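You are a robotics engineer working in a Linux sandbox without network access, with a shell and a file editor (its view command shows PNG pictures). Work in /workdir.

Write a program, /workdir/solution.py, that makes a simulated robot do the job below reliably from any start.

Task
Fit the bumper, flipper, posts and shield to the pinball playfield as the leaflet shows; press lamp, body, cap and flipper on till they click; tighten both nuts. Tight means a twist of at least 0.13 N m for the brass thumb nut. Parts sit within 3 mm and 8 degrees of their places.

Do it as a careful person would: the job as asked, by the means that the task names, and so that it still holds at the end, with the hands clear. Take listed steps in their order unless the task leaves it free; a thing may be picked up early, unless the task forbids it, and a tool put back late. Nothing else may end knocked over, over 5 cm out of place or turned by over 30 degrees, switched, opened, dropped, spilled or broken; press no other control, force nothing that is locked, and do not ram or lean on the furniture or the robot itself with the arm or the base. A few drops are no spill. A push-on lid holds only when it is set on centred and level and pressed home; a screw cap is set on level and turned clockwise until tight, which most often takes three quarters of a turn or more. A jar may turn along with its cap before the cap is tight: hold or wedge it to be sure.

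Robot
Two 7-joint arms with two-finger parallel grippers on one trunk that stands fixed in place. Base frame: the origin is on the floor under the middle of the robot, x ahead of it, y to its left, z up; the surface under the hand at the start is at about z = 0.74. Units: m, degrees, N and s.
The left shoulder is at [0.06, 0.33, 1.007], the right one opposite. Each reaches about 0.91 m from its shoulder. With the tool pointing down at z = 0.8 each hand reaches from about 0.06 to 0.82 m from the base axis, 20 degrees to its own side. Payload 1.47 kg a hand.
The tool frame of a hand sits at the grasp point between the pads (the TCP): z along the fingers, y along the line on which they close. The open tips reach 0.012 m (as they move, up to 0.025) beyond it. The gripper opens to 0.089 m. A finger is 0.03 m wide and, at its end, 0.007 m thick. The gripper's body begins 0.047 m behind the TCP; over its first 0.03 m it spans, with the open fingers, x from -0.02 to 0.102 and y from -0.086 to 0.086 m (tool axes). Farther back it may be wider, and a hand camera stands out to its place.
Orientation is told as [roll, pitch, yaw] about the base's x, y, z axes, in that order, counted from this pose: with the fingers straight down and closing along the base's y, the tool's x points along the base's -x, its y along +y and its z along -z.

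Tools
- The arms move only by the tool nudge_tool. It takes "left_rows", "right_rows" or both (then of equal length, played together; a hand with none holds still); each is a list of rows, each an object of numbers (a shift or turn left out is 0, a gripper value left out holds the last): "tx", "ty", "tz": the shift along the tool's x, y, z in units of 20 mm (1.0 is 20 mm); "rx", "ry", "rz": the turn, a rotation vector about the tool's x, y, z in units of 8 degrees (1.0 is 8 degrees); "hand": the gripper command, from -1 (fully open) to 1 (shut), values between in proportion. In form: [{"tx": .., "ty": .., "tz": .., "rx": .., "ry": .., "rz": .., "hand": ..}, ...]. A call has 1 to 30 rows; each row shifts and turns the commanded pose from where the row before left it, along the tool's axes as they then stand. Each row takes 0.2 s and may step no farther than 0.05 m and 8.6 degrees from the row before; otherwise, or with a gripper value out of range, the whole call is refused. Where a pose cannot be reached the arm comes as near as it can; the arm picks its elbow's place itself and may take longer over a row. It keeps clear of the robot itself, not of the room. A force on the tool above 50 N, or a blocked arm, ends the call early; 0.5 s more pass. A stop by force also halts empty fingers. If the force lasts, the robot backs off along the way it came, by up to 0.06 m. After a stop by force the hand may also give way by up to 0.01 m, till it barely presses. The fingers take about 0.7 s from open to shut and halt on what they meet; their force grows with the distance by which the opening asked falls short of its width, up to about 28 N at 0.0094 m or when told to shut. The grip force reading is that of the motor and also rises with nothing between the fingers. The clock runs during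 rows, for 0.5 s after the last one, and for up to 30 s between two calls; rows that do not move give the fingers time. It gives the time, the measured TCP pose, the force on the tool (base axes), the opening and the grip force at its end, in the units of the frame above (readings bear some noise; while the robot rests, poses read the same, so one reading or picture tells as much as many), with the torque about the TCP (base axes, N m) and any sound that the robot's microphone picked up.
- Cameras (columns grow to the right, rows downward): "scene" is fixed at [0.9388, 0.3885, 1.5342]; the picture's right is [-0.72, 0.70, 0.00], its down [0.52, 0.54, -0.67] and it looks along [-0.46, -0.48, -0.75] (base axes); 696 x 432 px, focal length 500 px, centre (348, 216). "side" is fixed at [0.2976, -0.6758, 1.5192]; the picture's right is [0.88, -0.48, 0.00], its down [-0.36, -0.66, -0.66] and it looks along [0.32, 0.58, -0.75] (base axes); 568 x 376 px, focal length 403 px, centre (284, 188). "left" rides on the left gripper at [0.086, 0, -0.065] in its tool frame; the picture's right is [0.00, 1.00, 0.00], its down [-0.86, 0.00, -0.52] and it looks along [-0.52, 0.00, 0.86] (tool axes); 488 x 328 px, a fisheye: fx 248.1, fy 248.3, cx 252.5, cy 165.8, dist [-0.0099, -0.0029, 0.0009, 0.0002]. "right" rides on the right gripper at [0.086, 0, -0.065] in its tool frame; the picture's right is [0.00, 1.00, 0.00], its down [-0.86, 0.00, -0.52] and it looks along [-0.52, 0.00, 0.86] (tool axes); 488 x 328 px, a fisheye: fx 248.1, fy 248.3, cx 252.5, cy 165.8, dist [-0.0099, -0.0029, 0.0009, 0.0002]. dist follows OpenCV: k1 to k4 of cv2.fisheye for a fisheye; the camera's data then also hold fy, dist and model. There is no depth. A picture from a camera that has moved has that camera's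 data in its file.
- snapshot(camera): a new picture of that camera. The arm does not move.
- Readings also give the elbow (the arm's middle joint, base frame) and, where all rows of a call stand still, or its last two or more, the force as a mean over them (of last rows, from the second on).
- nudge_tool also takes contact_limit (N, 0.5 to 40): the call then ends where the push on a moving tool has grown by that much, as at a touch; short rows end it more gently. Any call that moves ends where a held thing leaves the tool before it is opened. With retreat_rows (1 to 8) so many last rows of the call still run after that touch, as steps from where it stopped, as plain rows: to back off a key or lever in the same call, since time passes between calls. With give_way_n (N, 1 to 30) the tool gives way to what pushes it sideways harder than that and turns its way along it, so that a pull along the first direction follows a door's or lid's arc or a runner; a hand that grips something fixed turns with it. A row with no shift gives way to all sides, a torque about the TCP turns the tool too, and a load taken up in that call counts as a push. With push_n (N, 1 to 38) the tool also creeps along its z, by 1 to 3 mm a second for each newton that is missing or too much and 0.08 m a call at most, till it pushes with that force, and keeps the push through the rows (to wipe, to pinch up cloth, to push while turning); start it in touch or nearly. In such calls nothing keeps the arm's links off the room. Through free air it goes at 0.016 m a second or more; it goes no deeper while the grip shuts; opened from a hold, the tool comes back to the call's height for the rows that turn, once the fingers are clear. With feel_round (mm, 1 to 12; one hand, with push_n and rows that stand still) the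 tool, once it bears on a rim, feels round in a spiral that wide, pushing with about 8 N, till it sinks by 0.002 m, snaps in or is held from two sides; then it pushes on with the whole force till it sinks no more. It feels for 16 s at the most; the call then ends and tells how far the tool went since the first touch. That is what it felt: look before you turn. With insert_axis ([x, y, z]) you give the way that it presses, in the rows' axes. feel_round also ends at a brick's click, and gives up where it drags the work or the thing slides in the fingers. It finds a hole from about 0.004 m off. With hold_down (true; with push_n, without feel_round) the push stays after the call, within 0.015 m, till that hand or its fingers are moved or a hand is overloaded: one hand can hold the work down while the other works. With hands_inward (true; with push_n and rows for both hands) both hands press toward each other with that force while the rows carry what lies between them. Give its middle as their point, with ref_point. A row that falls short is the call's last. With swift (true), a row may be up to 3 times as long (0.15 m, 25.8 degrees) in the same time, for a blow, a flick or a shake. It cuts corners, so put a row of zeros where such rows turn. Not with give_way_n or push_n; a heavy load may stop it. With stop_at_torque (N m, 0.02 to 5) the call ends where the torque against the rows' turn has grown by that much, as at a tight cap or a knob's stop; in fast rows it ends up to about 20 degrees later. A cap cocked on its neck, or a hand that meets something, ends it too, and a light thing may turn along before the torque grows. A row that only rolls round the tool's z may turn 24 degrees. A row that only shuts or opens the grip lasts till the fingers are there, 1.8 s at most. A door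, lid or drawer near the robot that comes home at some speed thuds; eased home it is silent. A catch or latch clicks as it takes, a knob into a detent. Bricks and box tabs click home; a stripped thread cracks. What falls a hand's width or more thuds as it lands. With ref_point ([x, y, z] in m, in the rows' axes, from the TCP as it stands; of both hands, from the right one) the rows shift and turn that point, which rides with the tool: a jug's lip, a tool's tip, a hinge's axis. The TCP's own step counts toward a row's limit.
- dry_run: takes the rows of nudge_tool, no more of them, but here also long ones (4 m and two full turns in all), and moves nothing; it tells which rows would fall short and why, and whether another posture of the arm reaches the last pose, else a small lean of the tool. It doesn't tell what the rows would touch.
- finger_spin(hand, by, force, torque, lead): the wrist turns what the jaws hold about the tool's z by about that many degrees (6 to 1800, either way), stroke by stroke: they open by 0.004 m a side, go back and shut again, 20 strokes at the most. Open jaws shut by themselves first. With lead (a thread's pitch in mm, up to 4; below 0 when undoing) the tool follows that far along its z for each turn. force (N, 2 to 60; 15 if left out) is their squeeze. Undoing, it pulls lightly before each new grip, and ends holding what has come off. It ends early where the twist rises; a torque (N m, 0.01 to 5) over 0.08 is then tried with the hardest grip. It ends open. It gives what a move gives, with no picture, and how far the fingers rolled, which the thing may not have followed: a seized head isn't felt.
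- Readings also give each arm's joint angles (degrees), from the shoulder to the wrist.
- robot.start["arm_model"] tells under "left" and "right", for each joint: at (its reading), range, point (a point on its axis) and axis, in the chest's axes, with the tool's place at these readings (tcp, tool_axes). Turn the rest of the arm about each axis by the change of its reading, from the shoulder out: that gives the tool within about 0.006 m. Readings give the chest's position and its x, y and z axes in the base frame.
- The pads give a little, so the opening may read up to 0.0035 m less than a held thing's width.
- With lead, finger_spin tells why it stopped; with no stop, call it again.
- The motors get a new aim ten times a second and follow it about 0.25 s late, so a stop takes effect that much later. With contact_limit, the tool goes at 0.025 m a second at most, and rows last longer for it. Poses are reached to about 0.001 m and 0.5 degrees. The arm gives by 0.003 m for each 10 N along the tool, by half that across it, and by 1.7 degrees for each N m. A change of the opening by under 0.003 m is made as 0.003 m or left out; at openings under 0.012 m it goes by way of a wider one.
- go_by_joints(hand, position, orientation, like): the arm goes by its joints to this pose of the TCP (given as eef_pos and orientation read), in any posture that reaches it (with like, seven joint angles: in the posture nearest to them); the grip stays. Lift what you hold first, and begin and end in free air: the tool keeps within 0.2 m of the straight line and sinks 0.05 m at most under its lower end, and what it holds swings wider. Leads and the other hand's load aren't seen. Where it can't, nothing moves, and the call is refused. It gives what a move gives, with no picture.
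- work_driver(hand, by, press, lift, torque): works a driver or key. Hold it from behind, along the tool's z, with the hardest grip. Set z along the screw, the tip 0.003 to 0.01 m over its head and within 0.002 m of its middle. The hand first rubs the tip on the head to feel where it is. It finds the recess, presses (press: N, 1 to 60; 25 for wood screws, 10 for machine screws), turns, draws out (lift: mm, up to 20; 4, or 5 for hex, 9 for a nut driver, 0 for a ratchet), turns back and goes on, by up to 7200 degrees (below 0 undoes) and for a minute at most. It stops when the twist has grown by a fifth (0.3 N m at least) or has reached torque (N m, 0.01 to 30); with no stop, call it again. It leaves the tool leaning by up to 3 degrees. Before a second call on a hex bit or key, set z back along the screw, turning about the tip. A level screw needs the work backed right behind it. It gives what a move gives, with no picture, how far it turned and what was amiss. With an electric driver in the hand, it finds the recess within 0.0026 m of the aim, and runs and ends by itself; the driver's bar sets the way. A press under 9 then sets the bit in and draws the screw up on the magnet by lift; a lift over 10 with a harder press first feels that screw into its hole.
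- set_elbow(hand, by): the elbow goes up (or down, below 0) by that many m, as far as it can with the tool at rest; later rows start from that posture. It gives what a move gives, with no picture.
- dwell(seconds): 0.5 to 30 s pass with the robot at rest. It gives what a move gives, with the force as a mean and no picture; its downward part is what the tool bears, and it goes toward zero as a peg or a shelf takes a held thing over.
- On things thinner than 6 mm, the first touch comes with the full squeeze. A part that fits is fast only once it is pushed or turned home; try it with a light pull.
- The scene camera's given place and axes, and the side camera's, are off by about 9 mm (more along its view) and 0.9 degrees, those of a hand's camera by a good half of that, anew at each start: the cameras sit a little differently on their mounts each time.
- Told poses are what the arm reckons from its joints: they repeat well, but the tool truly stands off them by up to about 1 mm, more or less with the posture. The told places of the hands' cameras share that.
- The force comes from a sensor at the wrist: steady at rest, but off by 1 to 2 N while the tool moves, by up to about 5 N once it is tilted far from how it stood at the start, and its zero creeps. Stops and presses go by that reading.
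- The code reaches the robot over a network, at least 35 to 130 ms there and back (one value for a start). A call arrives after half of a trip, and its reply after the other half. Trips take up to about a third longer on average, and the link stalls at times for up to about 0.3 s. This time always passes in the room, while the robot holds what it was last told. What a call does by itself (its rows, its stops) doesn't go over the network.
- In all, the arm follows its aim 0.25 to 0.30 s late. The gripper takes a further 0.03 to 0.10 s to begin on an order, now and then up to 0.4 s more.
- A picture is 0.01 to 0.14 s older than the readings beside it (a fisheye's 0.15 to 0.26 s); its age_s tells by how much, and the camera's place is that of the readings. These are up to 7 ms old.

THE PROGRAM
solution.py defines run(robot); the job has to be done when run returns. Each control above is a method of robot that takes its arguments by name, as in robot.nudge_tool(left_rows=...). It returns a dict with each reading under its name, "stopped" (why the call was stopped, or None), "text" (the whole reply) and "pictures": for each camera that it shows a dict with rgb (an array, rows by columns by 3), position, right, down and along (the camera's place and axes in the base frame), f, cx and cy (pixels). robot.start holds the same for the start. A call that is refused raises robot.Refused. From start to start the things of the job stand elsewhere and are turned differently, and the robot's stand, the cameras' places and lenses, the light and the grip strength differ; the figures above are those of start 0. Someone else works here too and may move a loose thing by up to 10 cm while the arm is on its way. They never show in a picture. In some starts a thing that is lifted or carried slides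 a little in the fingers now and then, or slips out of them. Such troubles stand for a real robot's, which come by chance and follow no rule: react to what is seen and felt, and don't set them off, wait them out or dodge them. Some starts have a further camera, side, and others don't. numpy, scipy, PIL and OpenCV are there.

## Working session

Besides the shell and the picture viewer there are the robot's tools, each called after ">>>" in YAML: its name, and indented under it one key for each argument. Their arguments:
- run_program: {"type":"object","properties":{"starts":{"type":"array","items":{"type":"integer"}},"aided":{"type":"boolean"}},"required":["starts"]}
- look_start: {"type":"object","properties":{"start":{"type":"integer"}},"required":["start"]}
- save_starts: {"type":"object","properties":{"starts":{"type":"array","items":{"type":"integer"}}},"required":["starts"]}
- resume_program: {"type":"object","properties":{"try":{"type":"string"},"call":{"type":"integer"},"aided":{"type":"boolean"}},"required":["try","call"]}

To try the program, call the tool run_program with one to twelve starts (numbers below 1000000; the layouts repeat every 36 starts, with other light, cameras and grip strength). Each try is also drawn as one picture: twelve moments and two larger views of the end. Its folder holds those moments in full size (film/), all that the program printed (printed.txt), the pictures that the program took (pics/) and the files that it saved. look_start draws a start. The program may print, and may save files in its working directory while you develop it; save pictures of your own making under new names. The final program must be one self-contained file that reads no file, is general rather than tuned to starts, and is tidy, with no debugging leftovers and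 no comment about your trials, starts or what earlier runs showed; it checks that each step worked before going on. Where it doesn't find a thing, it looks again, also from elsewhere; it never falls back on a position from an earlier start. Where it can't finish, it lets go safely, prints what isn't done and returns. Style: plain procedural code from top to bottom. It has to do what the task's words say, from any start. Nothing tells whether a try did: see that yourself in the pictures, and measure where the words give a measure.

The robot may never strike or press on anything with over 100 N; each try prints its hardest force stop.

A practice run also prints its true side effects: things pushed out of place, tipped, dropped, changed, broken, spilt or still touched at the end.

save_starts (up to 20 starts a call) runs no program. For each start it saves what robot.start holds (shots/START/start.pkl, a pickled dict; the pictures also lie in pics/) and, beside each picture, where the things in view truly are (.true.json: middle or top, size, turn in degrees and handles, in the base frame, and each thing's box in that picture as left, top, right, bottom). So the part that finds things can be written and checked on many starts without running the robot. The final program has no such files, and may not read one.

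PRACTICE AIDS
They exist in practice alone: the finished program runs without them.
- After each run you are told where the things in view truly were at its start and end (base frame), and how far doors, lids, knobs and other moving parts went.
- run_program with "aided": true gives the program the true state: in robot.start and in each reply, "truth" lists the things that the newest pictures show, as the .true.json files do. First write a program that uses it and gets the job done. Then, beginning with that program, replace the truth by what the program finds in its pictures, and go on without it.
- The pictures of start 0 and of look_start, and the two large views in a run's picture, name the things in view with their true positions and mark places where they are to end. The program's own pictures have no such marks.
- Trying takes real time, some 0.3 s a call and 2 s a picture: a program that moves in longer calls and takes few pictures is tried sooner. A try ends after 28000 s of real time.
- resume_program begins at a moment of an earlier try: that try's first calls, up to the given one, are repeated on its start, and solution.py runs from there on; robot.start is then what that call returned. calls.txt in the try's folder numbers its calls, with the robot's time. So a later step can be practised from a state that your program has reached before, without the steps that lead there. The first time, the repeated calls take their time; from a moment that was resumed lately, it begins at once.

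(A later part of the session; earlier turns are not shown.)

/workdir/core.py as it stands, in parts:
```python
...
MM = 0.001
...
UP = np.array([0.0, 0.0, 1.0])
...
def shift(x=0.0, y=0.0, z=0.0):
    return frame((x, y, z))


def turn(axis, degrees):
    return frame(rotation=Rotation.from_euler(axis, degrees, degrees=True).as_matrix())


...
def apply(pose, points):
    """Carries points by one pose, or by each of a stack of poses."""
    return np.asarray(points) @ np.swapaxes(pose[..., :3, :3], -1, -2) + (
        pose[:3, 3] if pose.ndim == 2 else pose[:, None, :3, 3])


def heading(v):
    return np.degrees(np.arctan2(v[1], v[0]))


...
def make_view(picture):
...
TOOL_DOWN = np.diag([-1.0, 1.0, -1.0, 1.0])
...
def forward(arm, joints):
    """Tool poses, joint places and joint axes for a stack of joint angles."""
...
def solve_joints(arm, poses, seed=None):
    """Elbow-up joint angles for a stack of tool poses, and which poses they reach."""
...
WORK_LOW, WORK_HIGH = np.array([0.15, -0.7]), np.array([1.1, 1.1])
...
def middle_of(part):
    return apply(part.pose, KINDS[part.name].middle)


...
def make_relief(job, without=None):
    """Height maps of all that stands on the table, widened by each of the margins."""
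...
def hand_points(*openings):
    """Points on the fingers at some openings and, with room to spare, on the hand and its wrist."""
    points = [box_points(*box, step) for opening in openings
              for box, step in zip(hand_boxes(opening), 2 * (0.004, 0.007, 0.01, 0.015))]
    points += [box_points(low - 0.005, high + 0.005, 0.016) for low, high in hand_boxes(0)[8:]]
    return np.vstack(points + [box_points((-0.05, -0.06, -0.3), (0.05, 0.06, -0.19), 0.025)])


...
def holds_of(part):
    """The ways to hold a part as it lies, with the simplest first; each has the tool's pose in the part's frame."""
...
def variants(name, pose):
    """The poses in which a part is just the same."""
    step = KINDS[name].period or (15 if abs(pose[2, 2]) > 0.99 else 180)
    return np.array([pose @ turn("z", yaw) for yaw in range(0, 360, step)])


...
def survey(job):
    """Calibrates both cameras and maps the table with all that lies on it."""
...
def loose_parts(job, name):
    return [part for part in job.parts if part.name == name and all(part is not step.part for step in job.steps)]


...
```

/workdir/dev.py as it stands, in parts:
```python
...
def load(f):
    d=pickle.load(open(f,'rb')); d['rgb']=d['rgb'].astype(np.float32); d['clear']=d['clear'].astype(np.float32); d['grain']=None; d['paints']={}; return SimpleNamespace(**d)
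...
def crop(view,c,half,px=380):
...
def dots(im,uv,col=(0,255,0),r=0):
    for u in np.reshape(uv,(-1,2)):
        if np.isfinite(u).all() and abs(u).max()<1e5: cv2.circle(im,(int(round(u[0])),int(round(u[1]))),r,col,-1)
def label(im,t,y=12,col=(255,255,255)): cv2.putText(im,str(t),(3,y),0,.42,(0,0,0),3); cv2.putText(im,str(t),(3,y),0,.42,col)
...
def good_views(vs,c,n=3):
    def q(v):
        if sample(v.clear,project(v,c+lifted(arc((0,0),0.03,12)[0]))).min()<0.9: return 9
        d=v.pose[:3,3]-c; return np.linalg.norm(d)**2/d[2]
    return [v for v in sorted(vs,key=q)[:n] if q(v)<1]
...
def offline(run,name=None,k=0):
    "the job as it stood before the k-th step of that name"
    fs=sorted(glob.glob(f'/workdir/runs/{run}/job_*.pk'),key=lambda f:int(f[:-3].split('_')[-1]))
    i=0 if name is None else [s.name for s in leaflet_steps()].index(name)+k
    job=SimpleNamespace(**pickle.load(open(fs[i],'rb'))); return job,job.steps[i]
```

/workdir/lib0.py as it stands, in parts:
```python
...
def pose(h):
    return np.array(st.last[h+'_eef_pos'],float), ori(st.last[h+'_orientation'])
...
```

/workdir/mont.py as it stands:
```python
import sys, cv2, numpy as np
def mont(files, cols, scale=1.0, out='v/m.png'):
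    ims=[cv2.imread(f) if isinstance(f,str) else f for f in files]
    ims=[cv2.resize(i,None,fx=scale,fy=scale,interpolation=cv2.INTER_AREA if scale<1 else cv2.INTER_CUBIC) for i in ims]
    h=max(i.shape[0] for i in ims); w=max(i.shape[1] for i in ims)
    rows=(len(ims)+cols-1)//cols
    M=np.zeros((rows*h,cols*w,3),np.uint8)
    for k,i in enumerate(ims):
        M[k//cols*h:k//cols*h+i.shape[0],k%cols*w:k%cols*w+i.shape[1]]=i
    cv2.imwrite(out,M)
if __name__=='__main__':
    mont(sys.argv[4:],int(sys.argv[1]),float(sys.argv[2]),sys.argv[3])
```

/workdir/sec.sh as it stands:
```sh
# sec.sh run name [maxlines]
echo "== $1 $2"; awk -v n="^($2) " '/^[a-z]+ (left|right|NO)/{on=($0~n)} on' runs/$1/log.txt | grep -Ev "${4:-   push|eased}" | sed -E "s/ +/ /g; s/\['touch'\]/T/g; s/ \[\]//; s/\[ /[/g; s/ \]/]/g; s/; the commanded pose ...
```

View /workdir/v/m.png

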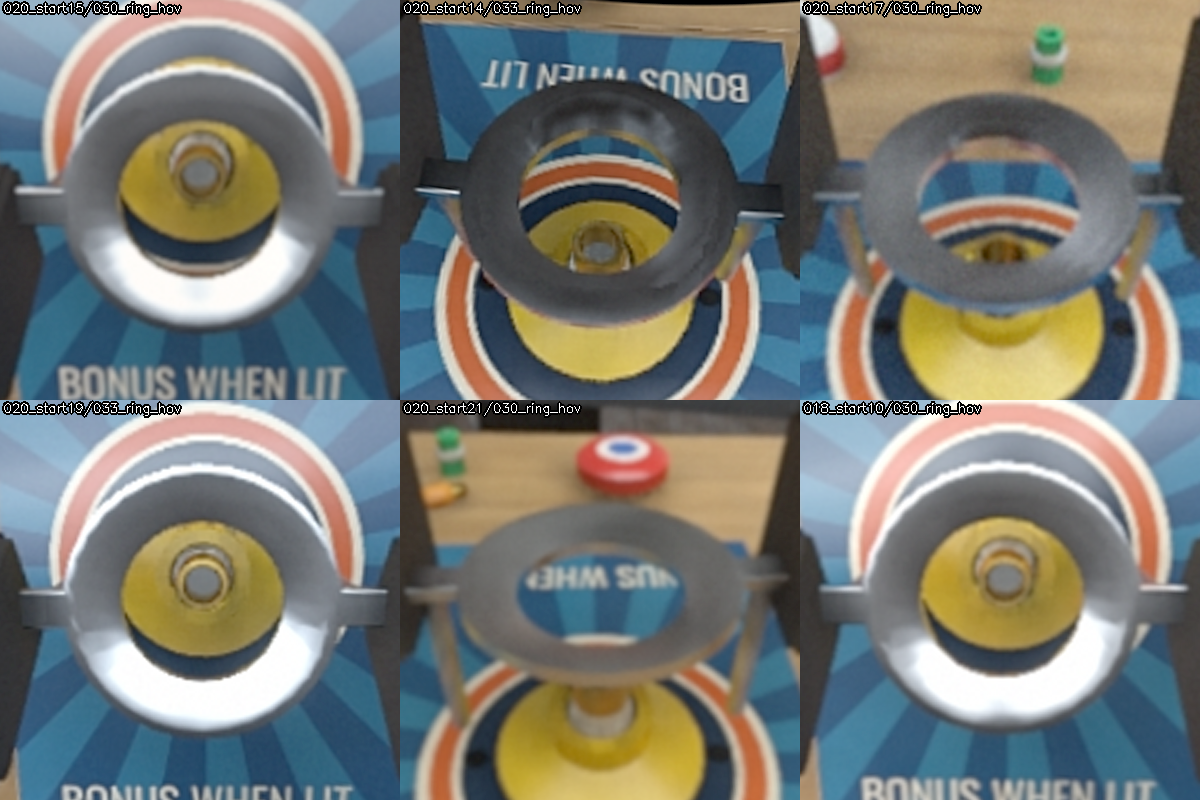

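```bash
cd /workdir && sh sec.sh 020_start25 "flipper|shield" 42; sh sec.sh 020_start16 nut 200 | awk '!/stroke [0-9]/ || NR%3==0' | cut -c1-100| head -50
```

```text
== 020_start25 flipper|shield
flipper right direct 3.9 tilts 10 10 t 418.9
 resight 0.68 [0.1 -0.4 -0. -0. 0. -0.1]
 !! 301 ['stopped in row 9 (right hand): the held thing left the tool
 LOST 0.0
 doubt flipper 0.21 [0.521 -0.294 0.76] 0
 doubt flipper 0.2 [0.518 -0.299 0.76] 0
 doubt flipper 0.16 [0.794 -0.544 0.76] 0
 doubt flipper 0.13 [0.776 -0.541 0.76] 0
 doubt flipper 0.12 [0.834 -0.542 0.76] 0
 doubt flipper 0.11 [0.885 -0.514 0.76] 0
 doubt flipper 0.1 [0.887 -0.506 0.76] 0
 doubt flipper 0.08 [0.855 -0.535 0.76] 0
 doubt flipper 0.2 [0.519 -0.295 0.76] 0
 doubt flipper 0.19 [0.524 -0.284 0.76] 0
 doubt flipper 0.14 [0.513 -0.306 0.76] 0
 doubt flipper 0.11 [0.763 0.43 0.76] 0
 doubt flipper 0.11 [0.673 0.364 0.76] 0
 doubt flipper 0.08 [0.761 0.41 0.76] 0
 doubt flipper 0.08 [0.675 0.341 0.76] 0
 doubt flipper 0.06 [0.639 -0.301 0.76] 0
 doubt flipper 0.24 [0.519 -0.293 0.76] 0
 doubt flipper 0.22 [0.526 -0.287 0.76] 0
 doubt flipper 0.16 [0.903 -0.409 0.76] 0
 doubt flipper 0.12 [0.835 -0.337 0.76] 0
 doubt flipper 0.1 [0.808 -0.359 0.76] 0
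 doubt flipper 0.09 [0.641 -0.296 0.76] 0
 doubt flipper 0.08 [0.795 -0.346 0.76] 0
 doubt flipper 0.07 [0.839 -0.406 0.76] 0
 doubt flipper 0.23 [0.519 -0.293 0.76] 0
 doubt flipper 0.22 [0.526 -0.286 0.76] 0
 doubt flipper 0.18 [0.906 -0.393 0.76] 0
 doubt flipper 0.12 [0.834 -0.343 0.76] 0
 doubt flipper 0.11 [0.837 -0.363 0.76] 0
 doubt flipper 0.09 [0.808 -0.362 0.76] 0
 doubt flipper 0.06 [0.785 -0.346 0.76] 0
 doubt flipper 0.06 [0.839 -0.405 0.76] 0
 doubt flipper 0.23 [0.519 -0.294 0.76] 0
 doubt flipper 0.22 [0.526 -0.287 0.76] 0
 doubt flipper 0.15 [0.901 -0.413 0.76] 0
 doubt flipper 0.13 [0.837 -0.363 0.76] 0
 doubt flipper 0.1 [0.807 -0.365 0.76] 0
 doubt flipper 0.09 [0.87 -0.398 0.76] 0
== 020_start16 nut
nut right direct 4.4 tilts 36 36 t 530.2
 resight 0.54 [-0.8 0.2 -0. 0. 0. 0.]
 board 31 0.46 [0.8 -0.7 -0.2 -0. 0. 0.4]
 inhand 0.71 [0.5 0.1 0.1 -0. 0.2 0.] true [0.9 -0.7 -0.4] tilt 0
 touch [101.9 18. 33.5] F [-0.4 0.4 0.3] op 0.0195 T
 strokes -48 48 8
 stroke 0.43 96 0.08 [102.8 15.5 31.] F [1.9 -1. -0.2] op 0.0192
 stroke 1.23 96 0.08 [103.2 15.4 30.6] F [0.8 -2.4 -0.2] op 0.0187
 stroke 2.03 96 0.08 [102.7 16.1 30.4] F [0.9 -1.2 -0.2] op 0.0187
 stroke 2.83 96 0.08 [103.4 15.4 29.2] F [1.4 -2.1 -0.5] op 0.0192
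 stroke 3.63 96 0.08 [102.5 15.1 28.3] F [-0.2 -2.6 -0.1] op 0.0192
 stroke 4.43 96 0.08 [101.8 15.7 27.5] F [-1.2 -3.2 0.5] op 0.0192
 stroke 5.23 96 0.08 [102.1 16. 26.6] F [-0.5 -1.8 -0.2] op 0.0192
 !! 492 ['stopped in row 12 (right hand): the torque grew by the amount asked
 !! 498 ['stopped in row 3 (right hand): the torque grew by the amount asked
 stroke 6.03 6 0.2 [102.1 17.5 26.9] F [0.6 -0.2 0.3] op 0.02 ['stopped in row 3 (right hand): the t
 tight 0.2 turns 6.03
 board 51 0.63 [-4.6 -0.8 -0.2 -0. 0. -2.8]
 seated 0.62 true [1.2 -0.5 -1.3] tilt 0
nut left direct 6.2 tilts 45 45 t 801.3
 resight 0.91 [0.8 0.2 0. -0. 0. 0.]
 board 247 0.82 [0.4 -2.1 -0.2 -0. 0. 0.1]
 inhand 0.87 [0. -0.2 0.2 -0. 0.1 0.] true [-0.1 0.8 -0.2] tilt 1
 touch [107.9 62.4 33.4] F [0. -0.3 0.] op 0.02 T
 strokes -104 48 8
 stroke 0.17 48 0.08 [106.7 61.7 31.3] F [-3.8 -1.2 0.3] op 0.02
 !! 539 ['stopped in row 9 (left hand): the torque grew by the amount asked
 !! 545 ['stopped in row 9 (left hand): the torque grew by the amount asked
 !! 551 ['stopped in row 9 (left hand): the torque grew by the amount asked
 stroke 0.67 59 0.08 [108.4 57.2 30.7] F [1. -0.6 0.8] op 0.0192 ['stopped in row 9 (left hand): the
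 !! 557 ['stopped in row 8 (left hand): the torque grew by the amount asked
 !! 563 ['stopped in row 9 (left hand): the torque grew by the amount asked
 !! 569 ['stopped in row 10 (left hand): the torque grew by the amount asked
 stroke 1.17 61 0.08 [108.7 55.7 31.5] F [1.7 -1.2 1.6] op 0.0195 ['stopped in row 10 (left hand): t
 !! 575 ['stopped in row 8 (left hand): the torque grew by the amount asked
 !! 581 ['stopped in row 9 (left hand): the torque grew by the amount asked
 !! 587 ['stopped in row 7 (left hand): the torque grew by the amount asked
 stroke 1.67 52 0.08 [108.3 60.5 30.5] F [2.1 2.8 0.9] op 0.0187 ['stopped in row 7 (left hand): the
 !! 593 ['stopped in row 10 (left hand): the torque grew by the amount asked
 !! 599 ['stopped in row 10 (left hand): the torque grew by the amount asked
 !! 605 ['stopped in row 9 (left hand): the torque grew by the amount asked
 stroke 2.18 57 0.08 [109.2 57.1 29.5] F [1.1 0. 1.7] op 0.0195 ['stopped in row 9 (left hand): the 
 !! 611 ['stopped in row 9 (left hand): the torque grew by the amount asked
 !! 617 ['stopped in row 10 (left hand): the torque grew by the amount asked
 !! 623 ['stopped in row 9 (left hand): the torque grew by the amount asked
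 stroke 2.70 56 0.08 [108.4 58.6 29.7] F [1.1 0.1 0.6] op 0.0192 ['stopped in row 9 (left hand): the
 !! 629 ['stopped in row 9 (left hand): the torque grew by the amount asked
 !! 635 ['stopped in row 9 (left hand): the torque grew by the amount asked
 !! 641 ['stopped in row 8 (left hand): the torque grew by the amount asked
```

```bash
cd /workdir && sh sec.sh 020_start16 nut 400 '!!' | cut -c1-85| tail -14; sh sec.sh 020_start25 "shield|post" 400 'doubt|   board' | cut -c1-125| tail -32; sh sec.sh 020_start21 "body" 400 'doubt|   push' | cut -c1-100| head -8; sh sec.sh 020_start23 ring 100 doubt | tail -8
```

```text
 stroke 2.34 57 0.08 [108.4 59.4 30.3] F [2.3 0.4 1.4] op 0.0195 ['stopped in row 9 (
 stroke 2.53 67 0.08 [107.7 57.6 30.1] F [0.2 -0.1 0.6] op 0.0192 ['stopped in row 10
 stroke 2.70 56 0.08 [108.4 58.6 29.7] F [1.1 0.1 0.6] op 0.0192 ['stopped in row 9 (
 stroke 2.86 56 0.08 [109.6 58.2 29.4] F [1.4 2. 0.9] op 0.0195 ['stopped in row 9 (l
 stroke 3.03 60 0.08 [108.1 58.5 29.2] F [2.1 0.3 0.4] op 0.0195 ['stopped in row 9 (
 stroke 3.20 48 0.08 [109.1 57.8 28.6] F [2.1 0.5 0.4] op 0.0187 ['stopped in row 8 (
 stroke 3.36 48 0.08 [109.7 56.2 29.5] F [1.1 0. 0.6] op 0.0187 ['stopped in row 8 (l
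 stroke 3.53 51 0.08 [109. 58.1 28.4] F [-0.1 0.4 1.] op 0.0187 ['stopped in row 8 (l
 stroke 3.70 52 0.08 [111. 62.4 33.2] F [2.1 4. 0.3] op 0.0 ['stopped in row 8 (left 
 tight 0.0 turns 3.70
 board 78 0.15 [155.4 203. -0.8 -0. -0. -57.5]
 seated 0.01 true [-5. -24.6 1.] tilt 0
FAILED nut
END ['ring', 'nut'] clock 1029.7 real 1643 cpu 63
== 020_start25 shield|post
post right direct 1.8 tilts 0 0 t 755.4
 resight 0.75 [-0. 1.2 0. 0. 0. -0.]
 inhand 0.46 [0.3 0.1 -0.3 0.2 -0.1 -0.] true [-0.9 -0.6 -1.] tilt 1
 touch [58.6 57.6 1.3] F [-0.4 0. 0.9] op 0.0144 T
 seated 0.57 true [-0.2 0.3 0.3] tilt 0
post right direct 1.9 tilts 0 0 t 790.3
 resight 0.76 [0.2 2.5 0. -0. 0. -0.]
 inhand 0.44 [-0.1 -0.1 0. 0.2 -0.3 -0.] true [-0.4 0.3 0.4] tilt 0
 touch [102.5 17.6 -0.2] F [-0.6 -0.5 0.9] op 0.0144 T
 seated 0.51 true [0.5 -0.6 0.1] tilt 0
post left direct 1.9 tilts 0 0 t 819.2
 resight 0.69 [0.9 0.7 0. 0. 0. 0.]
 inhand 0.47 [0.1 -0.2 0.1 -0. -0.2 0.] true [-0.4 0.6 -0.1] tilt 0
 touch [107.7 61.4 -0.1] F [0.5 0.4 0.5] op 0.0148 T
 seated 0.5 true [0.4 0.3 -0.2] tilt 0
shield right direct 3.1 tilts 0 0 t 853.7
 resight 0.04 [6.5 -4.9 -0. 0. -0. 0.]
 LOST 0.0771
shield NO PLAN
FAILED shield
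== 020_start21 body
body left direct 1.3 tilts 0 0 t 275.4
 resight 0.73 [-0.9 0.6 -0.1 0.1 0. -0.]
 board 394 0.76 [-0.2 -0.1 0.2 0. 0. 0.]
 inhand 0.69 [-0.2 -0.1 0.1 0. -0. -0.] true [-0.3 -1.6 -0.] tilt 0
 touch [-72.8 20.2 34.5] F [0.3 -0.5 -0.6] op 0.0481 T
 shove [-72.2 19.2 29.5] F [2.7 -1. 2.4] op 0.0481
 touch [-71.8 19.5 28.8] F [0.8 0.2 0.4] op 0.0481 T
 refused [37.5 -22.9 1.7 119.2 0.8 83.7 84.3] [15. 63. -1. 32. -5. 69. -166.] it found no way there; nothing moved
 !! 192 ['heard: thud, thud, thud, thud', 'stopped (left hand): the held thing left the tool
 !! 193 ['heard: thud, thud, thud']
 !! 194 ['heard: thud']
 found ring 0.42 [0.744 -0.051 0.782] 0
 found ring 0.24 [0.911 0.163 0.774] 36
ring NO PLAN
FAILED ring
```

```bash
cd /workdir && ls runs/020_start24/job* | tr '\n' ' '; cat > t35.py <<'E'
from dev import *
job,step=offline('020_start24','ring')
v=load(glob.glob('runs/020_start24/*_ring_pre.pkl')[0]); arm=job.arms['left']
print(arm.limits.T); print(v.tool); 
for dz in (0.1,0,-0.045): print(solve_joints(arm,(shift(z=dz)@v.tool)[None]))
q=np.array([[41.6,33.3,-74.5,109.7,-118.6,-33.6,-41.1]]); print(forward(arm,q)[0],forward(arm,q)[1])
E
python3 t35.py; sed -n 128,142p runs/020_start24/calls.txt | cut -c1-250; grep -h refused runs/018*/log.txt runs/020_start{14,15,16,17,18,19,20,21,22,23,25}/log.txt | sed -E "s/ +/ /g; s/\.[0-9]?//g; s/it found no way there; nothing moved//" | sort -u | head -30
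```

```text
runs/020_start24/job_064.pk runs/020_start24/job_091.pk runs/020_start24/job_126.pk runs/020_start24/job_161.pk runs/020_start24/job_187.pk runs/020_start24/job_272.pk runs/020_start24/job_378.pk runs/020_start24/job_486.pk runs/020_start24/job_594.pk runs/020_start24/job_702.pk runs/020_start24/job_810.pk runs/020_start24/job_831.pk runs/020_start24/job_992.pk [[-175. -116. -175.   -3. -175.  -95. -175.]
 [ 175.  118.  175.  181.  175.  178.  175.]]
[[-0.732 -0.426  0.532  0.6  ]
 [-0.344  0.905  0.25   0.463]
 [-0.588  0.    -0.809  0.818]
 [ 0.     0.     0.     1.   ]]
(array([[ -13.882,    5.156,   -2.917,  133.691,  -40.914,    7.224, -132.344]]), array([ True]))
(array([[  22.316,   27.169,  -45.438,  130.468,  -60.378,  -14.02 , -104.747]]), array([ True]))
(array([[  20.212,   34.213,  -38.631,  134.136,  -29.426,  -20.238, -130.497]]), array([ True]))
[[[-0.736 -0.395  0.549  0.6  ]
  [-0.318  0.919  0.234  0.462]
  [-0.597 -0.002 -0.802  0.926]
  [ 0.     0.     0.     1.   ]]] [[[0.06  0.33  1.007]
  [0.06  0.33  1.007]
  [0.18  0.223 1.252]
  [0.223 0.253 1.245]
  [0.487 0.468 1.158]
  [0.487 0.468 1.158]
  [0.517 0.427 1.046]]]
128 200.2 s nudge_tool
129 201.3 s dwell
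130 201.3 s snapshot
131 204.7 s go_by_joints
132 205.7 s dwell
133 205.8 s snapshot
134 223.8 s nudge_tool
135 229.5 s go_by_joints
136 231.4 s nudge_tool
137 232.5 s dwell
138 232.5 s snapshot
139 233.7 s nudge_tool
140 235.9 s nudge_tool
141 237.4 s nudge_tool
142 239.6 s nudge_tool
 refused [ 0 4 -0 119 -0 56 90] [ -4 52 9 80 86 84 -132] 
 refused [ 14 53 0 49 -9 58 -156 ] [ 33 -23 -0 119 -0 84 114] 
 refused [ 14 53 0 49 -9 58 -156 ] [ 45 30 -14 118 -6 -26 114] 
 refused [ 29 45 3 64 5 51 -22] [-48 -32 -0 126 0 86 -3] 
 refused [ 37 -22 1 119 0 83 84] [ 15 63 -1 32 -5 69 -166] 
 refused [ 52 10 -32 135 33 -8 -19] [ 31 29 -1 87 -9 54 -139] 
 refused [ 54 37 -0 79 -40 54 -92] [ 33 42 -2 70 -15 53 45] 
 refused [ 57 27 -0 101 -137 16 144] [ 36 49 -2 53 -20 92 -57] 
 refused [ 6 56 0 43 13 64 136] [ 23 -23 -0 119 -0 84 -71] 
 refused [ 6 56 0 43 13 64 136] [ 24 48 -2 55 -18 83 -71] 
 refused [ 60 13 -25 154 -12 -51 9] [ 37 -23 -0 119 0 84 -89] 
 refused [ 60 13 -25 154 -12 -51 9] [ 38 49 -2 56 -25 74 -89] 
 refused [ 9 18 -1 100 0 61 -1] [ 5 62 9 63 82 88 -125] 
 refused [-20 -13 -1 138 -0 55 50 ] [ -7 44 6 94 73 100 -139] 
 refused [-48 -32 0 126 0 85 -3 ] [ 46 43 -0 66 0 65 -90] 
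 refused [-48 -32 0 126 0 86 -3] [ 32 46 1 64 8 52 -23] 
 refused [105 43 -61 128 -13 -36 47] [ 34 -23 0 119 -0 84 -74] 
 refused [105 43 -61 128 -13 -36 47] [ 35 47 -2 57 -24 81 -74] 
 refused [25 55 0 43 19 79 93] [ 12 23 -1 92 -12 80 -36] 
 refused [39 37 -1 86 -7 20 12] [ 31 38 -1 77 -14 49 -139] 
```

```bash
cd /workdir && python3 t31.py 020_start16:ring 020_start19:lamp 020_start20:spring 018_start12:flipper | sed -E "s/ +/ /g; s/array//g" | cut -c1-700; cat > t36.py <<'E'
from dev import *
ims=[]
for a in sys.argv[1:]:
    run,name=a.split(':'); job,step=offline(run,name); r=make_relief(job)[0]
    im=cv2.applyColorMap(np.uint8(np.clip(((r-0.74)/0.27).clip(0)**0.5,0,1)*255),cv2.COLORMAP_VIRIDIS)
    px=lambda p:tuple(np.int32((np.array(p[:2])-WORK_LOW)/MM).tolist())
    for p in loose_parts(job,name): cv2.circle(im,px(middle_of(p)),50,(0,0,255),2)
    for arm in job.arms.values(): cv2.circle(im,px(arm.shoulder),750,(255,255,255),1)
    im=im[150:1350,200:900][::-1,::-1].transpose(1,0,2); im=cv2.resize(im,None,fx=.5,fy=.5,interpolation=cv2.INTER_AREA); label(im,a); ims.append(im)
mont(ims,2)
E
python3 t36.py 020_start16:ring 020_start19:lamp 020_start20:spring 018_start11:lamp 018_start13:lamp 018_start12:flipper
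```

```text
020_start16:ring board [0.629 0.059 0.774] -2.0 [(([0.822, 0.143]), 13), (([0.672, 0.671]), 13)]
ring [0.783 0.424 0.764] yaw 130.0 in board [ 0.116 0.346 -0.033] clutter [0.15]
w5 az-50 t-0 x-0 r|.; w5 az-50 t-0 x-8 r|.; w5 az-50 t-0 x8 r|.; w5 az-50 t10 x-0 B|.; w5 az-50 t10 x-8 B|.; w5 az-50 t10 x8 B|.; w5 az-50 t20 x-0 B|.; w5 az-50 t20 x-8 B|.; w5 az-50 t20 x8 F|.; w5 az-50 t29 x-0 F|.; w5 az-50 t29 x-8 B|.; w5 az-50 t29 x8 F|.; w5 az-50 t36 x-8 B|.; w5 az-50 t36 x0 F|.; w5 az-50 t36 x8 F|.; w5 az-50 t45 x-0 F|.; w5 az-50 t45 x-8 F|.; w5 az-50 t45 x8 F|.; w5 az-50 t57 x-8 F|.; w5 az-50 t57 x0 F|.; w5 az-50 t57 x8 F|.; w5 az-50 t64 x-8 F|.
020_start19:lamp board [ 0.604 -0.04 0.775] -108.0 [(([0.924, 0.443]), -13), (([ 0.828, -0.058]), -13)]
lamp [0.819 0.046 0.746] yaw -15.0 in board [-0.165 0.177 -0.029] clutter [0.082]

020_start20:spring board [ 0.638 -0.018 0.774] -88.0 [(([0.804, 0.539]), 2), (([ 0.84 , -0.028]), 6)]
spring [0.867 0.249 0.745] yaw 0.0 in board [-0.258 0.24 -0.035] clutter [0.145]
w21 az90 t-29 x12 .BF|.; w21 az90 t-36 x12 .BF|.; w21 az90 t29 x-12 .BFr|.; w21 az90 t36 x-12 .BF|.; w21 az90 t45 x-12 .BF|.; w21 az90 t57 x-13 .BF|.; w21 az90 t64 x-13 .BF|.
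018_start12:flipper board [ 0.65 -0.059 0.774] -102.0 [(([0.963, 0.449]), -13), (([ 0.834, -0.121]), -19)]
flipper [ 0.842 -0.431 0.76 ] yaw 61.0 in board [ 0.345 0.261 -0.034] clutter [0.217]
w77 az-29 t20 x-10 .|r; w77 az-29 t20 x-4 .|r; w77 az-29 t20 x3 .|F; w77 az-29 t29 x-2 .|F; w77 az-29 t29 x-8 .|F; w77 az-29 t36 x-8 .|F; w77 az-29 t45 x-8 .|F; w77 az-29 t57 x-9 .|F; w77 az-29 t64 x-8 .|F; w77 az151 t-20 x-3 .|F; w77 az151 t-20 x10 .|r; w77 az151 t-20 x4 .|r; w77 az151 t-29 x2 .|F; w77 az151 t-29 x8 .|F; w77 az151 t-36 x8 .|F
```

View /workdir/v/m.png

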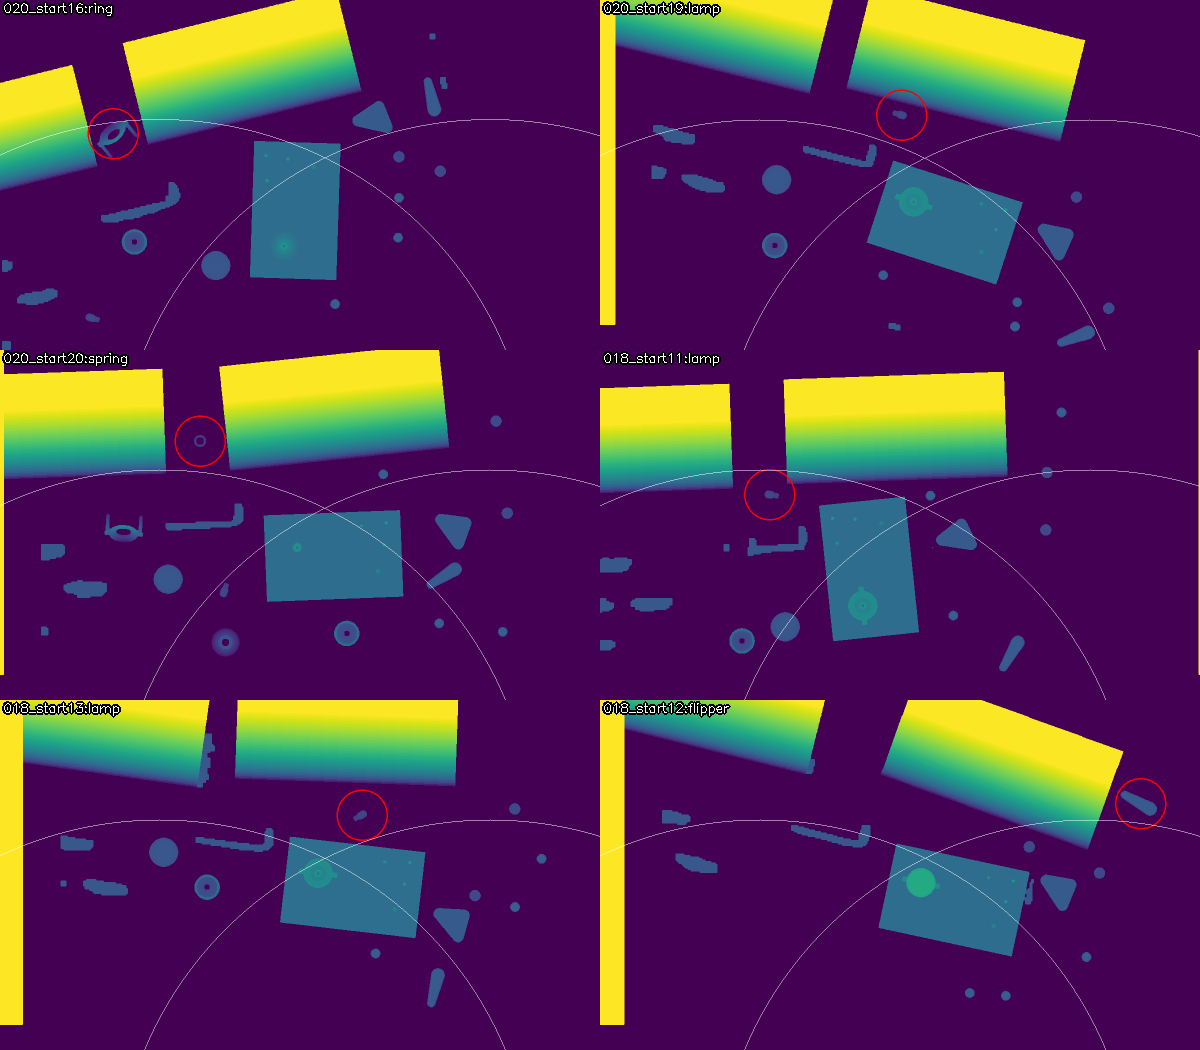

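```bash
cd /workdir && cat > t37.py <<'E'
from dev import *
ims=[]
for a in sys.argv[1:]:
    run,name=a.split(':'); job,step=offline(run,name); part=loose_parts(job,name)[0]; c=middle_of(part)
    vs=[load(f) for f in sorted(glob.glob(f'runs/{run}/*survey.pkl'))]
    for v in good_views(vs,c,2):
        im,pr=crop(v,c+0.03*UP,0.16,400)
        for l in job.leaflets:
            for y in (-0.21,0.21): dots(im,pr(apply(l,np.linspace((0,y,0),(0.135,y,0.267),40))),(255,0,255),1)
            dots(im,pr(apply(l,np.linspace((0,-.21,0),(0,.21,0),50))),(255,0,255),1)
        label(im,a); ims.append(im)
mont(ims,4)
E
python3 t37.py 020_start16:ring 020_start20:spring 018_start12:flipper 020_start19:lamp
```

```text
(no output)
```

View /workdir/v/m.png

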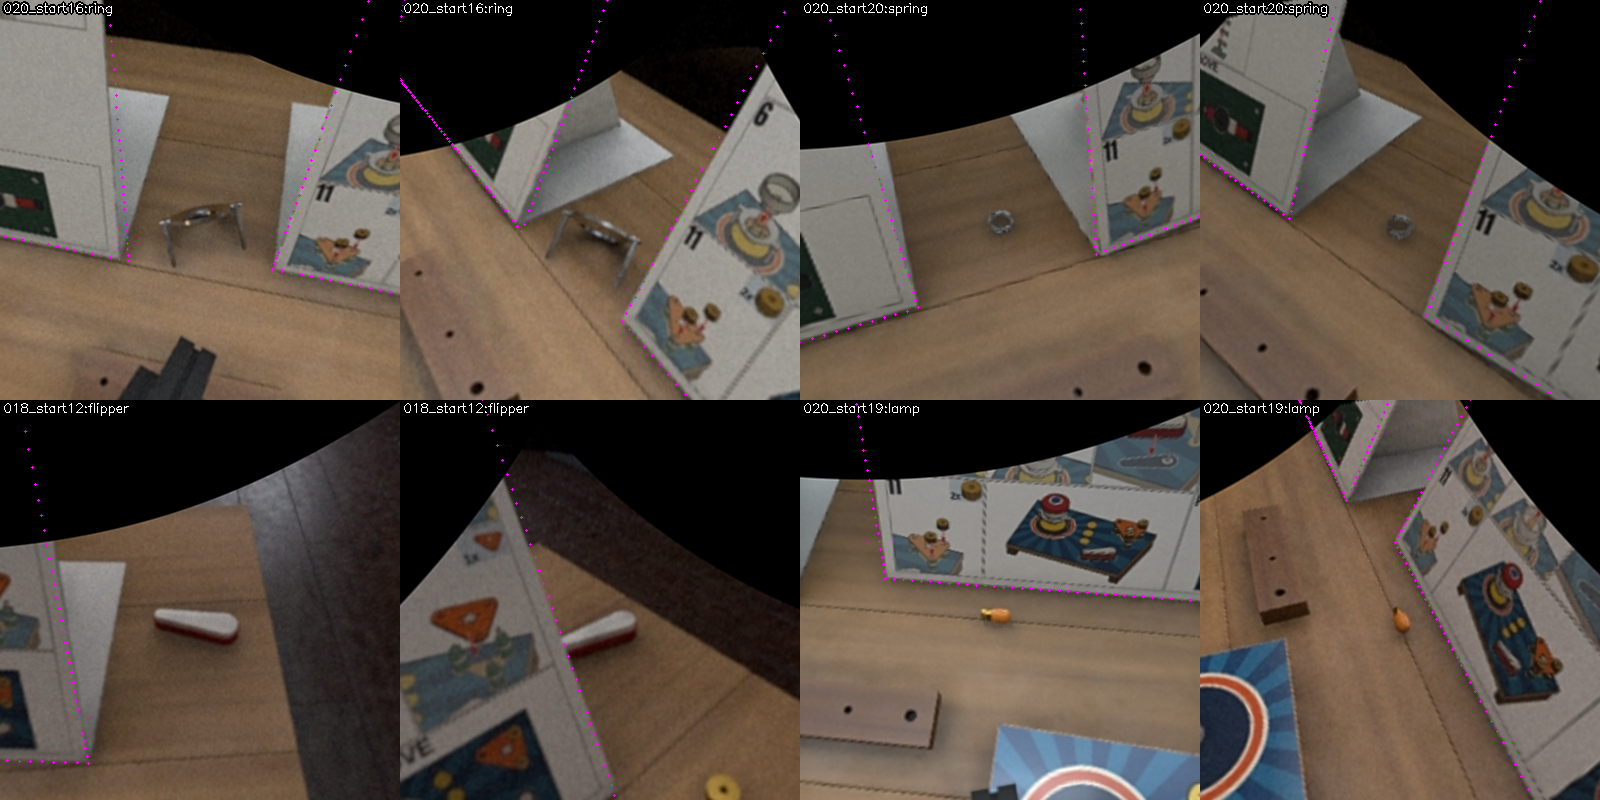

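```bash
cd /workdir && cat > t38.py <<'E'
from dev import *
run,name=sys.argv[1].split(':'); job,step=offline(run,name); part=max(loose_parts(job,name),key=lambda p:p.pose[0,3])
relief=make_relief(job,part); starts=variants(name,part.pose)
for hold in holds_of(part):
  if hold.opening-hold.width>0.01: continue
  for arm in job.arms.values():
    T=starts@hold.tool; q,ok=solve_joints(arm,T); P=hand_points(hold.width,hold.opening); L=[]
    for t in T[ok]:
        W=apply(t,P); c=np.int32((W[:,:2]-WORK_LOW)/MM+.5); h=relief[0][c[:,1],c[:,0]]; bad=W[:,2]<h+MM
        L.append((bad.sum(),f"{arm.name} az{heading(t[:,0]):.0f} t{np.degrees(np.arcsin(t[2,0])):.0f} n{bad.sum()}",(P[bad].mean(0)*1e3).round() if bad.any() else '',W[bad].mean(0) if bad.any() else ''))
    if L: print(*min(L,key=lambda x:x[0])[1:])
E
python3 t38.py 020_start20:spring; python3 t38.py 018_start7:cap; python3 - <<'E'
import sys; sys.path.insert(0,'/workdir')
from dev import *
ims=[]
for s in (0,3,5,9):
    st=pickle.load(open(f'/workdir/shots/{s}/start.pkl','rb'))
    for cam in ('scene','side'):
        if cam in st['pictures']:
            v=make_view(st['pictures'][cam]); h='left' if cam=='scene' else 'right'
            T=shift(*st[h+'_eef_pos'])@turn('xyz',st[h+'_orientation'])@TOOL_DOWN
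            im,pr=crop(v,apply(T,(0,0,-0.06)),0.13,400); ims.append(im)
mont(ims[:6],3)
E
```

```text
left az165 t-28 n7 [ -8. -25. -40.] [0.849 0.228 0.81 ]
left az-15 t28 n7 [ 13.  25. -40.] [0.853 0.227 0.812]
left az165 t-36 n6 [  8.  20. -40.] [0.84  0.278 0.798]
left az-15 t36 n5 [ -1. -12. -40.] [0.844 0.269 0.803]
left az-15 t45 n6 [ -9. -61. -45.] [0.839 0.32  0.795]
left az0 t57 n6 [  0.  60. -27.] [0.833 0.189 0.782]
left az0 t64 n6 [  0.  60. -27.] [0.829 0.189 0.778]
left az-30 t29 n0  
right az30 t29 n1 [-35. -59. -87.] [0.715 0.002 0.827]
left az135 t-29 n5 [ 68. -33. -55.] [0.723 0.03  0.784]
right az-150 t-29 n18 [ 93.   6. -56.] [ 0.71  -0.062  0.773]
left az-30 t29 n0  
right az30 t29 n0  
left az150 t-29 n9 [104. -10. -56.] [0.705 0.039 0.77 ]
right az-135 t-29 n12 [106.   0. -54.] [ 0.727 -0.094  0.768]
left az-30 t36 n2 [-35.  52. -87.] [ 0.713 -0.014  0.818]
right az30 t36 n2 [-25. -48. -52.] [0.74  0.004 0.797]
left az120 t-36 n11 [ 43. -34. -44.] [0.749 0.028 0.779]
right az-120 t-36 n26 [ 69.  30. -54.] [ 0.739 -0.075  0.772]
right az15 t20 n0  
right az-150 t-20 n4 [ 29.  52. -37.] [0.739 0.008 0.791]
left az-30 t45 n18 [-36.  39. -68.] [ 0.722 -0.005  0.791]
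right az30 t45 n17 [-29. -46. -55.] [ 0.731 -0.004  0.787]
left az-75 t57 n46 [-15.  50. -28.] [0.752 0.016 0.769]
right az75 t57 n38 [-15. -51. -29.] [ 0.75  -0.038  0.769]
left az-75 t64 n72 [-16.  48. -35.] [0.751 0.025 0.766]
right az75 t64 n65 [-16. -51. -37.] [ 0.748 -0.048  0.767]
```

View /workdir/v/m.png

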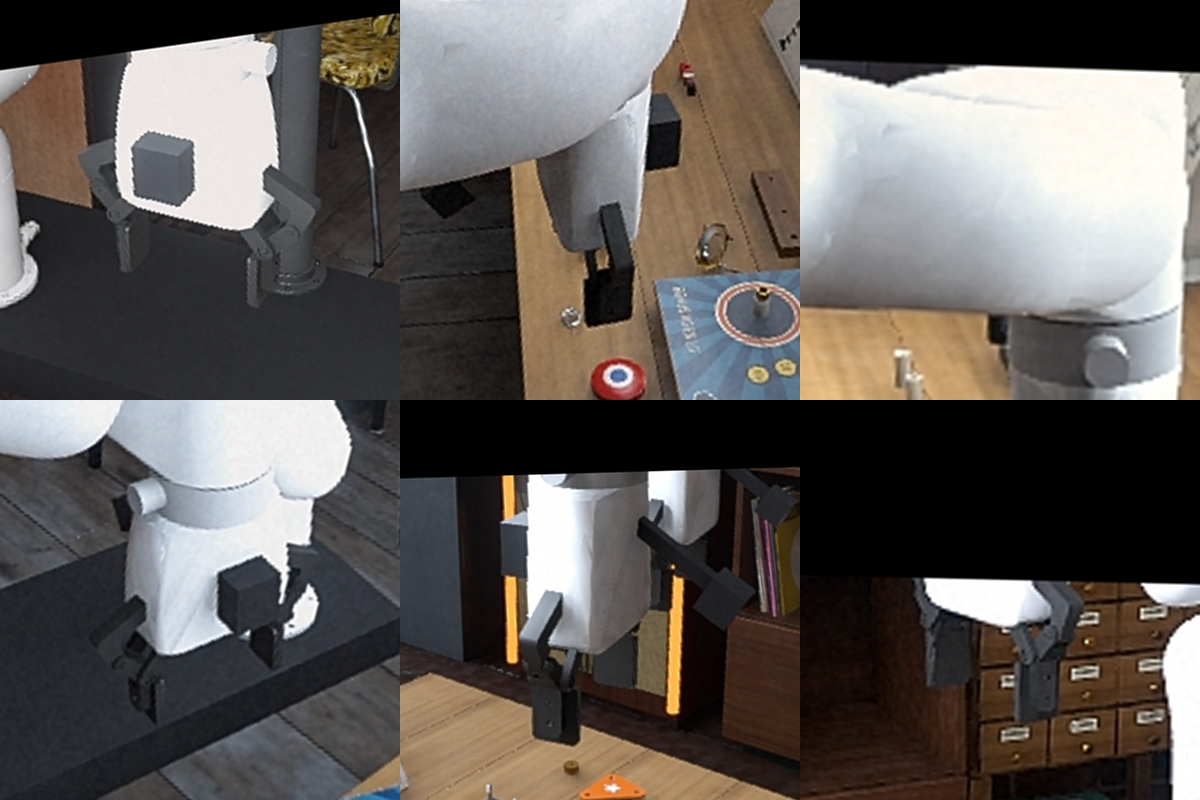

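```bash
cd /workdir && for d in runs/015_* runs/018_* runs/020_*; do awk -v d=${d#runs/} '/^[a-z]+ (left|right|NO)/{n=$1} /resight/&&$2<0.15&&!s[n]++{printf "%s:%s ",substr(d,10),n}' $d/log.txt; done; echo; for d in runs/01[3-8]_* runs/020_*; do awk -v d=${d#runs/} '/^[a-z]+ (left|right|NO)/{n=$1} /left the tool/{printf "%s:%s ",substr(d,10),n}' $d/log.txt; done; echo; python3 stats.py 018 020 | grep -v slip | cut -c1-190; grep -h "resight" runs/0{18,20}*/log.txt | awk '$2>0.1&&$2<0.5{printf $2" "}'; cat > t39.py <<'E'
from dev import *
ims=[]
d=sys.argv[1]
vs=[load(f) for f in sorted(glob.glob(f'runs/{d}/*close.pkl'))][int(sys.argv[2]):]
for a in sys.argv[3:]:
    c=np.array(eval(a))
    for v in good_views(vs,c,3): ims.append(crop(v,c,0.07,300)[0])
mont(ims,3)
E
python3 t39.py 020_start25 -30 .64,-.307,.744 .521,-.291,.75
```

```text
0:post 3:lamp 13:body 4:spring 8:lamp 18:lamp 19:skirt 22:spring 24:skirt 25:shield 
3:skirt 0:body 0:body 0:nut 0:nut 3:nut 3:body 3:body 3:body 3:body 3:body 3:body 3:body 3:body 3:body 3:body 1:body 1:body 1:nut 1:nut 10:body 10:body 10:nut 11:body 11:body 12:body 12:body 13:nut 13:nut 13:nut 2:nut 4:body 4:body 5:body 5:body 8:post 17:body 17:body 19:body 19:body 20:body 20:body 20:flipper 21:post 23:ring 25:body 25:body 25:flipper 25:nut 
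spring 25 resight 0.02/0.69 inhand 0.29/0.48 seated 0.20/0.28 err [ 0.8 -0.   0.7] [0.4 0.6 0.5] shove: 1,11,12,5,6,7,9,14,15,16,17,18,19,21,22,23,24,25
skirt 26 resight 0.00/0.84 inhand 0.52/0.57 seated 0.52/0.68 err [-0.4  0.  -0. ] [0.5 0.7 0.4] shove: 5,8
ring 26 resight 0.26/0.72 inhand 0.14/0.66 seated 0.20/0.43 err [-0.6  1.2  0. ] [1.6 3.1 1.1] shove: 4,15,15,21,23,23,23,23,23,23 feel: 15,15,21,23,23,23,23,23,23
lamp 28 resight 0.00/0.62 inhand 0.30/0.42 seated -0.04/0.23 err [-1.5 -0.1  0.2] [4.  0.5 0.6] shove: 15,15,15,15,17,21,23 feel: 15,15,15,15,17,23 press: 20x,21,21x,11,21x,21,20,22x,15,15,2
body 34 resight 0.00/0.83 inhand 0.26/0.70 seated 0.67/0.72 err [-0.7 -0.2  0.7] [1.5 0.8 1.1] shove: 15,15,15,15,15,15,15,15,15,15,15,15,21,21,21,21,21,21,21,21,21,21,21,21,21,21,21,21,21,2
cap 29 resight 0.85/0.90 inhand 0.17/0.82 seated 0.27/0.84 err [-0.3  0.3 -1.4] [0.4 0.5 1.8] shove: 10,10,4,4,4,4,4,4,4,4,19,22,23,25 feel: 10,10,4,4,4,4,4,4,4,4,25 press: 20x,23,19,20x,22,
flipper 31 resight 0.68/0.86 inhand 0.57/0.74 seated 0.71/0.84 err [ 0.5  0.  -0.3] [0.7 0.8 0.5] shove: 1,11,4,9,15,17,17 feel: 1,17 press: 21x,22,20x,23,19,19,19,21x,26,18,19,20x,21,20x,25
post 94 resight 0.41/0.73 inhand 0.30/0.44 seated 0.38/0.52 err [-0.5  0.2 -0.2] [0.5 0.8 0.6] shove: 1,1,11,12,2,2,5,6,8,8,9,9,20,23 feel: 2,8,9
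shield 28 resight 0.04/0.80 inhand 0.69/0.76 seated 0.01/0.71 err [ 0.2  0.1 -0.3] [0.7 0.6 0.6] shove: 16
nut 57 resight 0.51/0.75 inhand 0.35/0.54 seated -0.05/0.56 err [-0.1 -0.1  0.1] [0.7 0.7 0.4] shove: 10,4,17,24 feel: 10
0.41 0.49 0.26 0.3 0.49 0.44 0.41 
```

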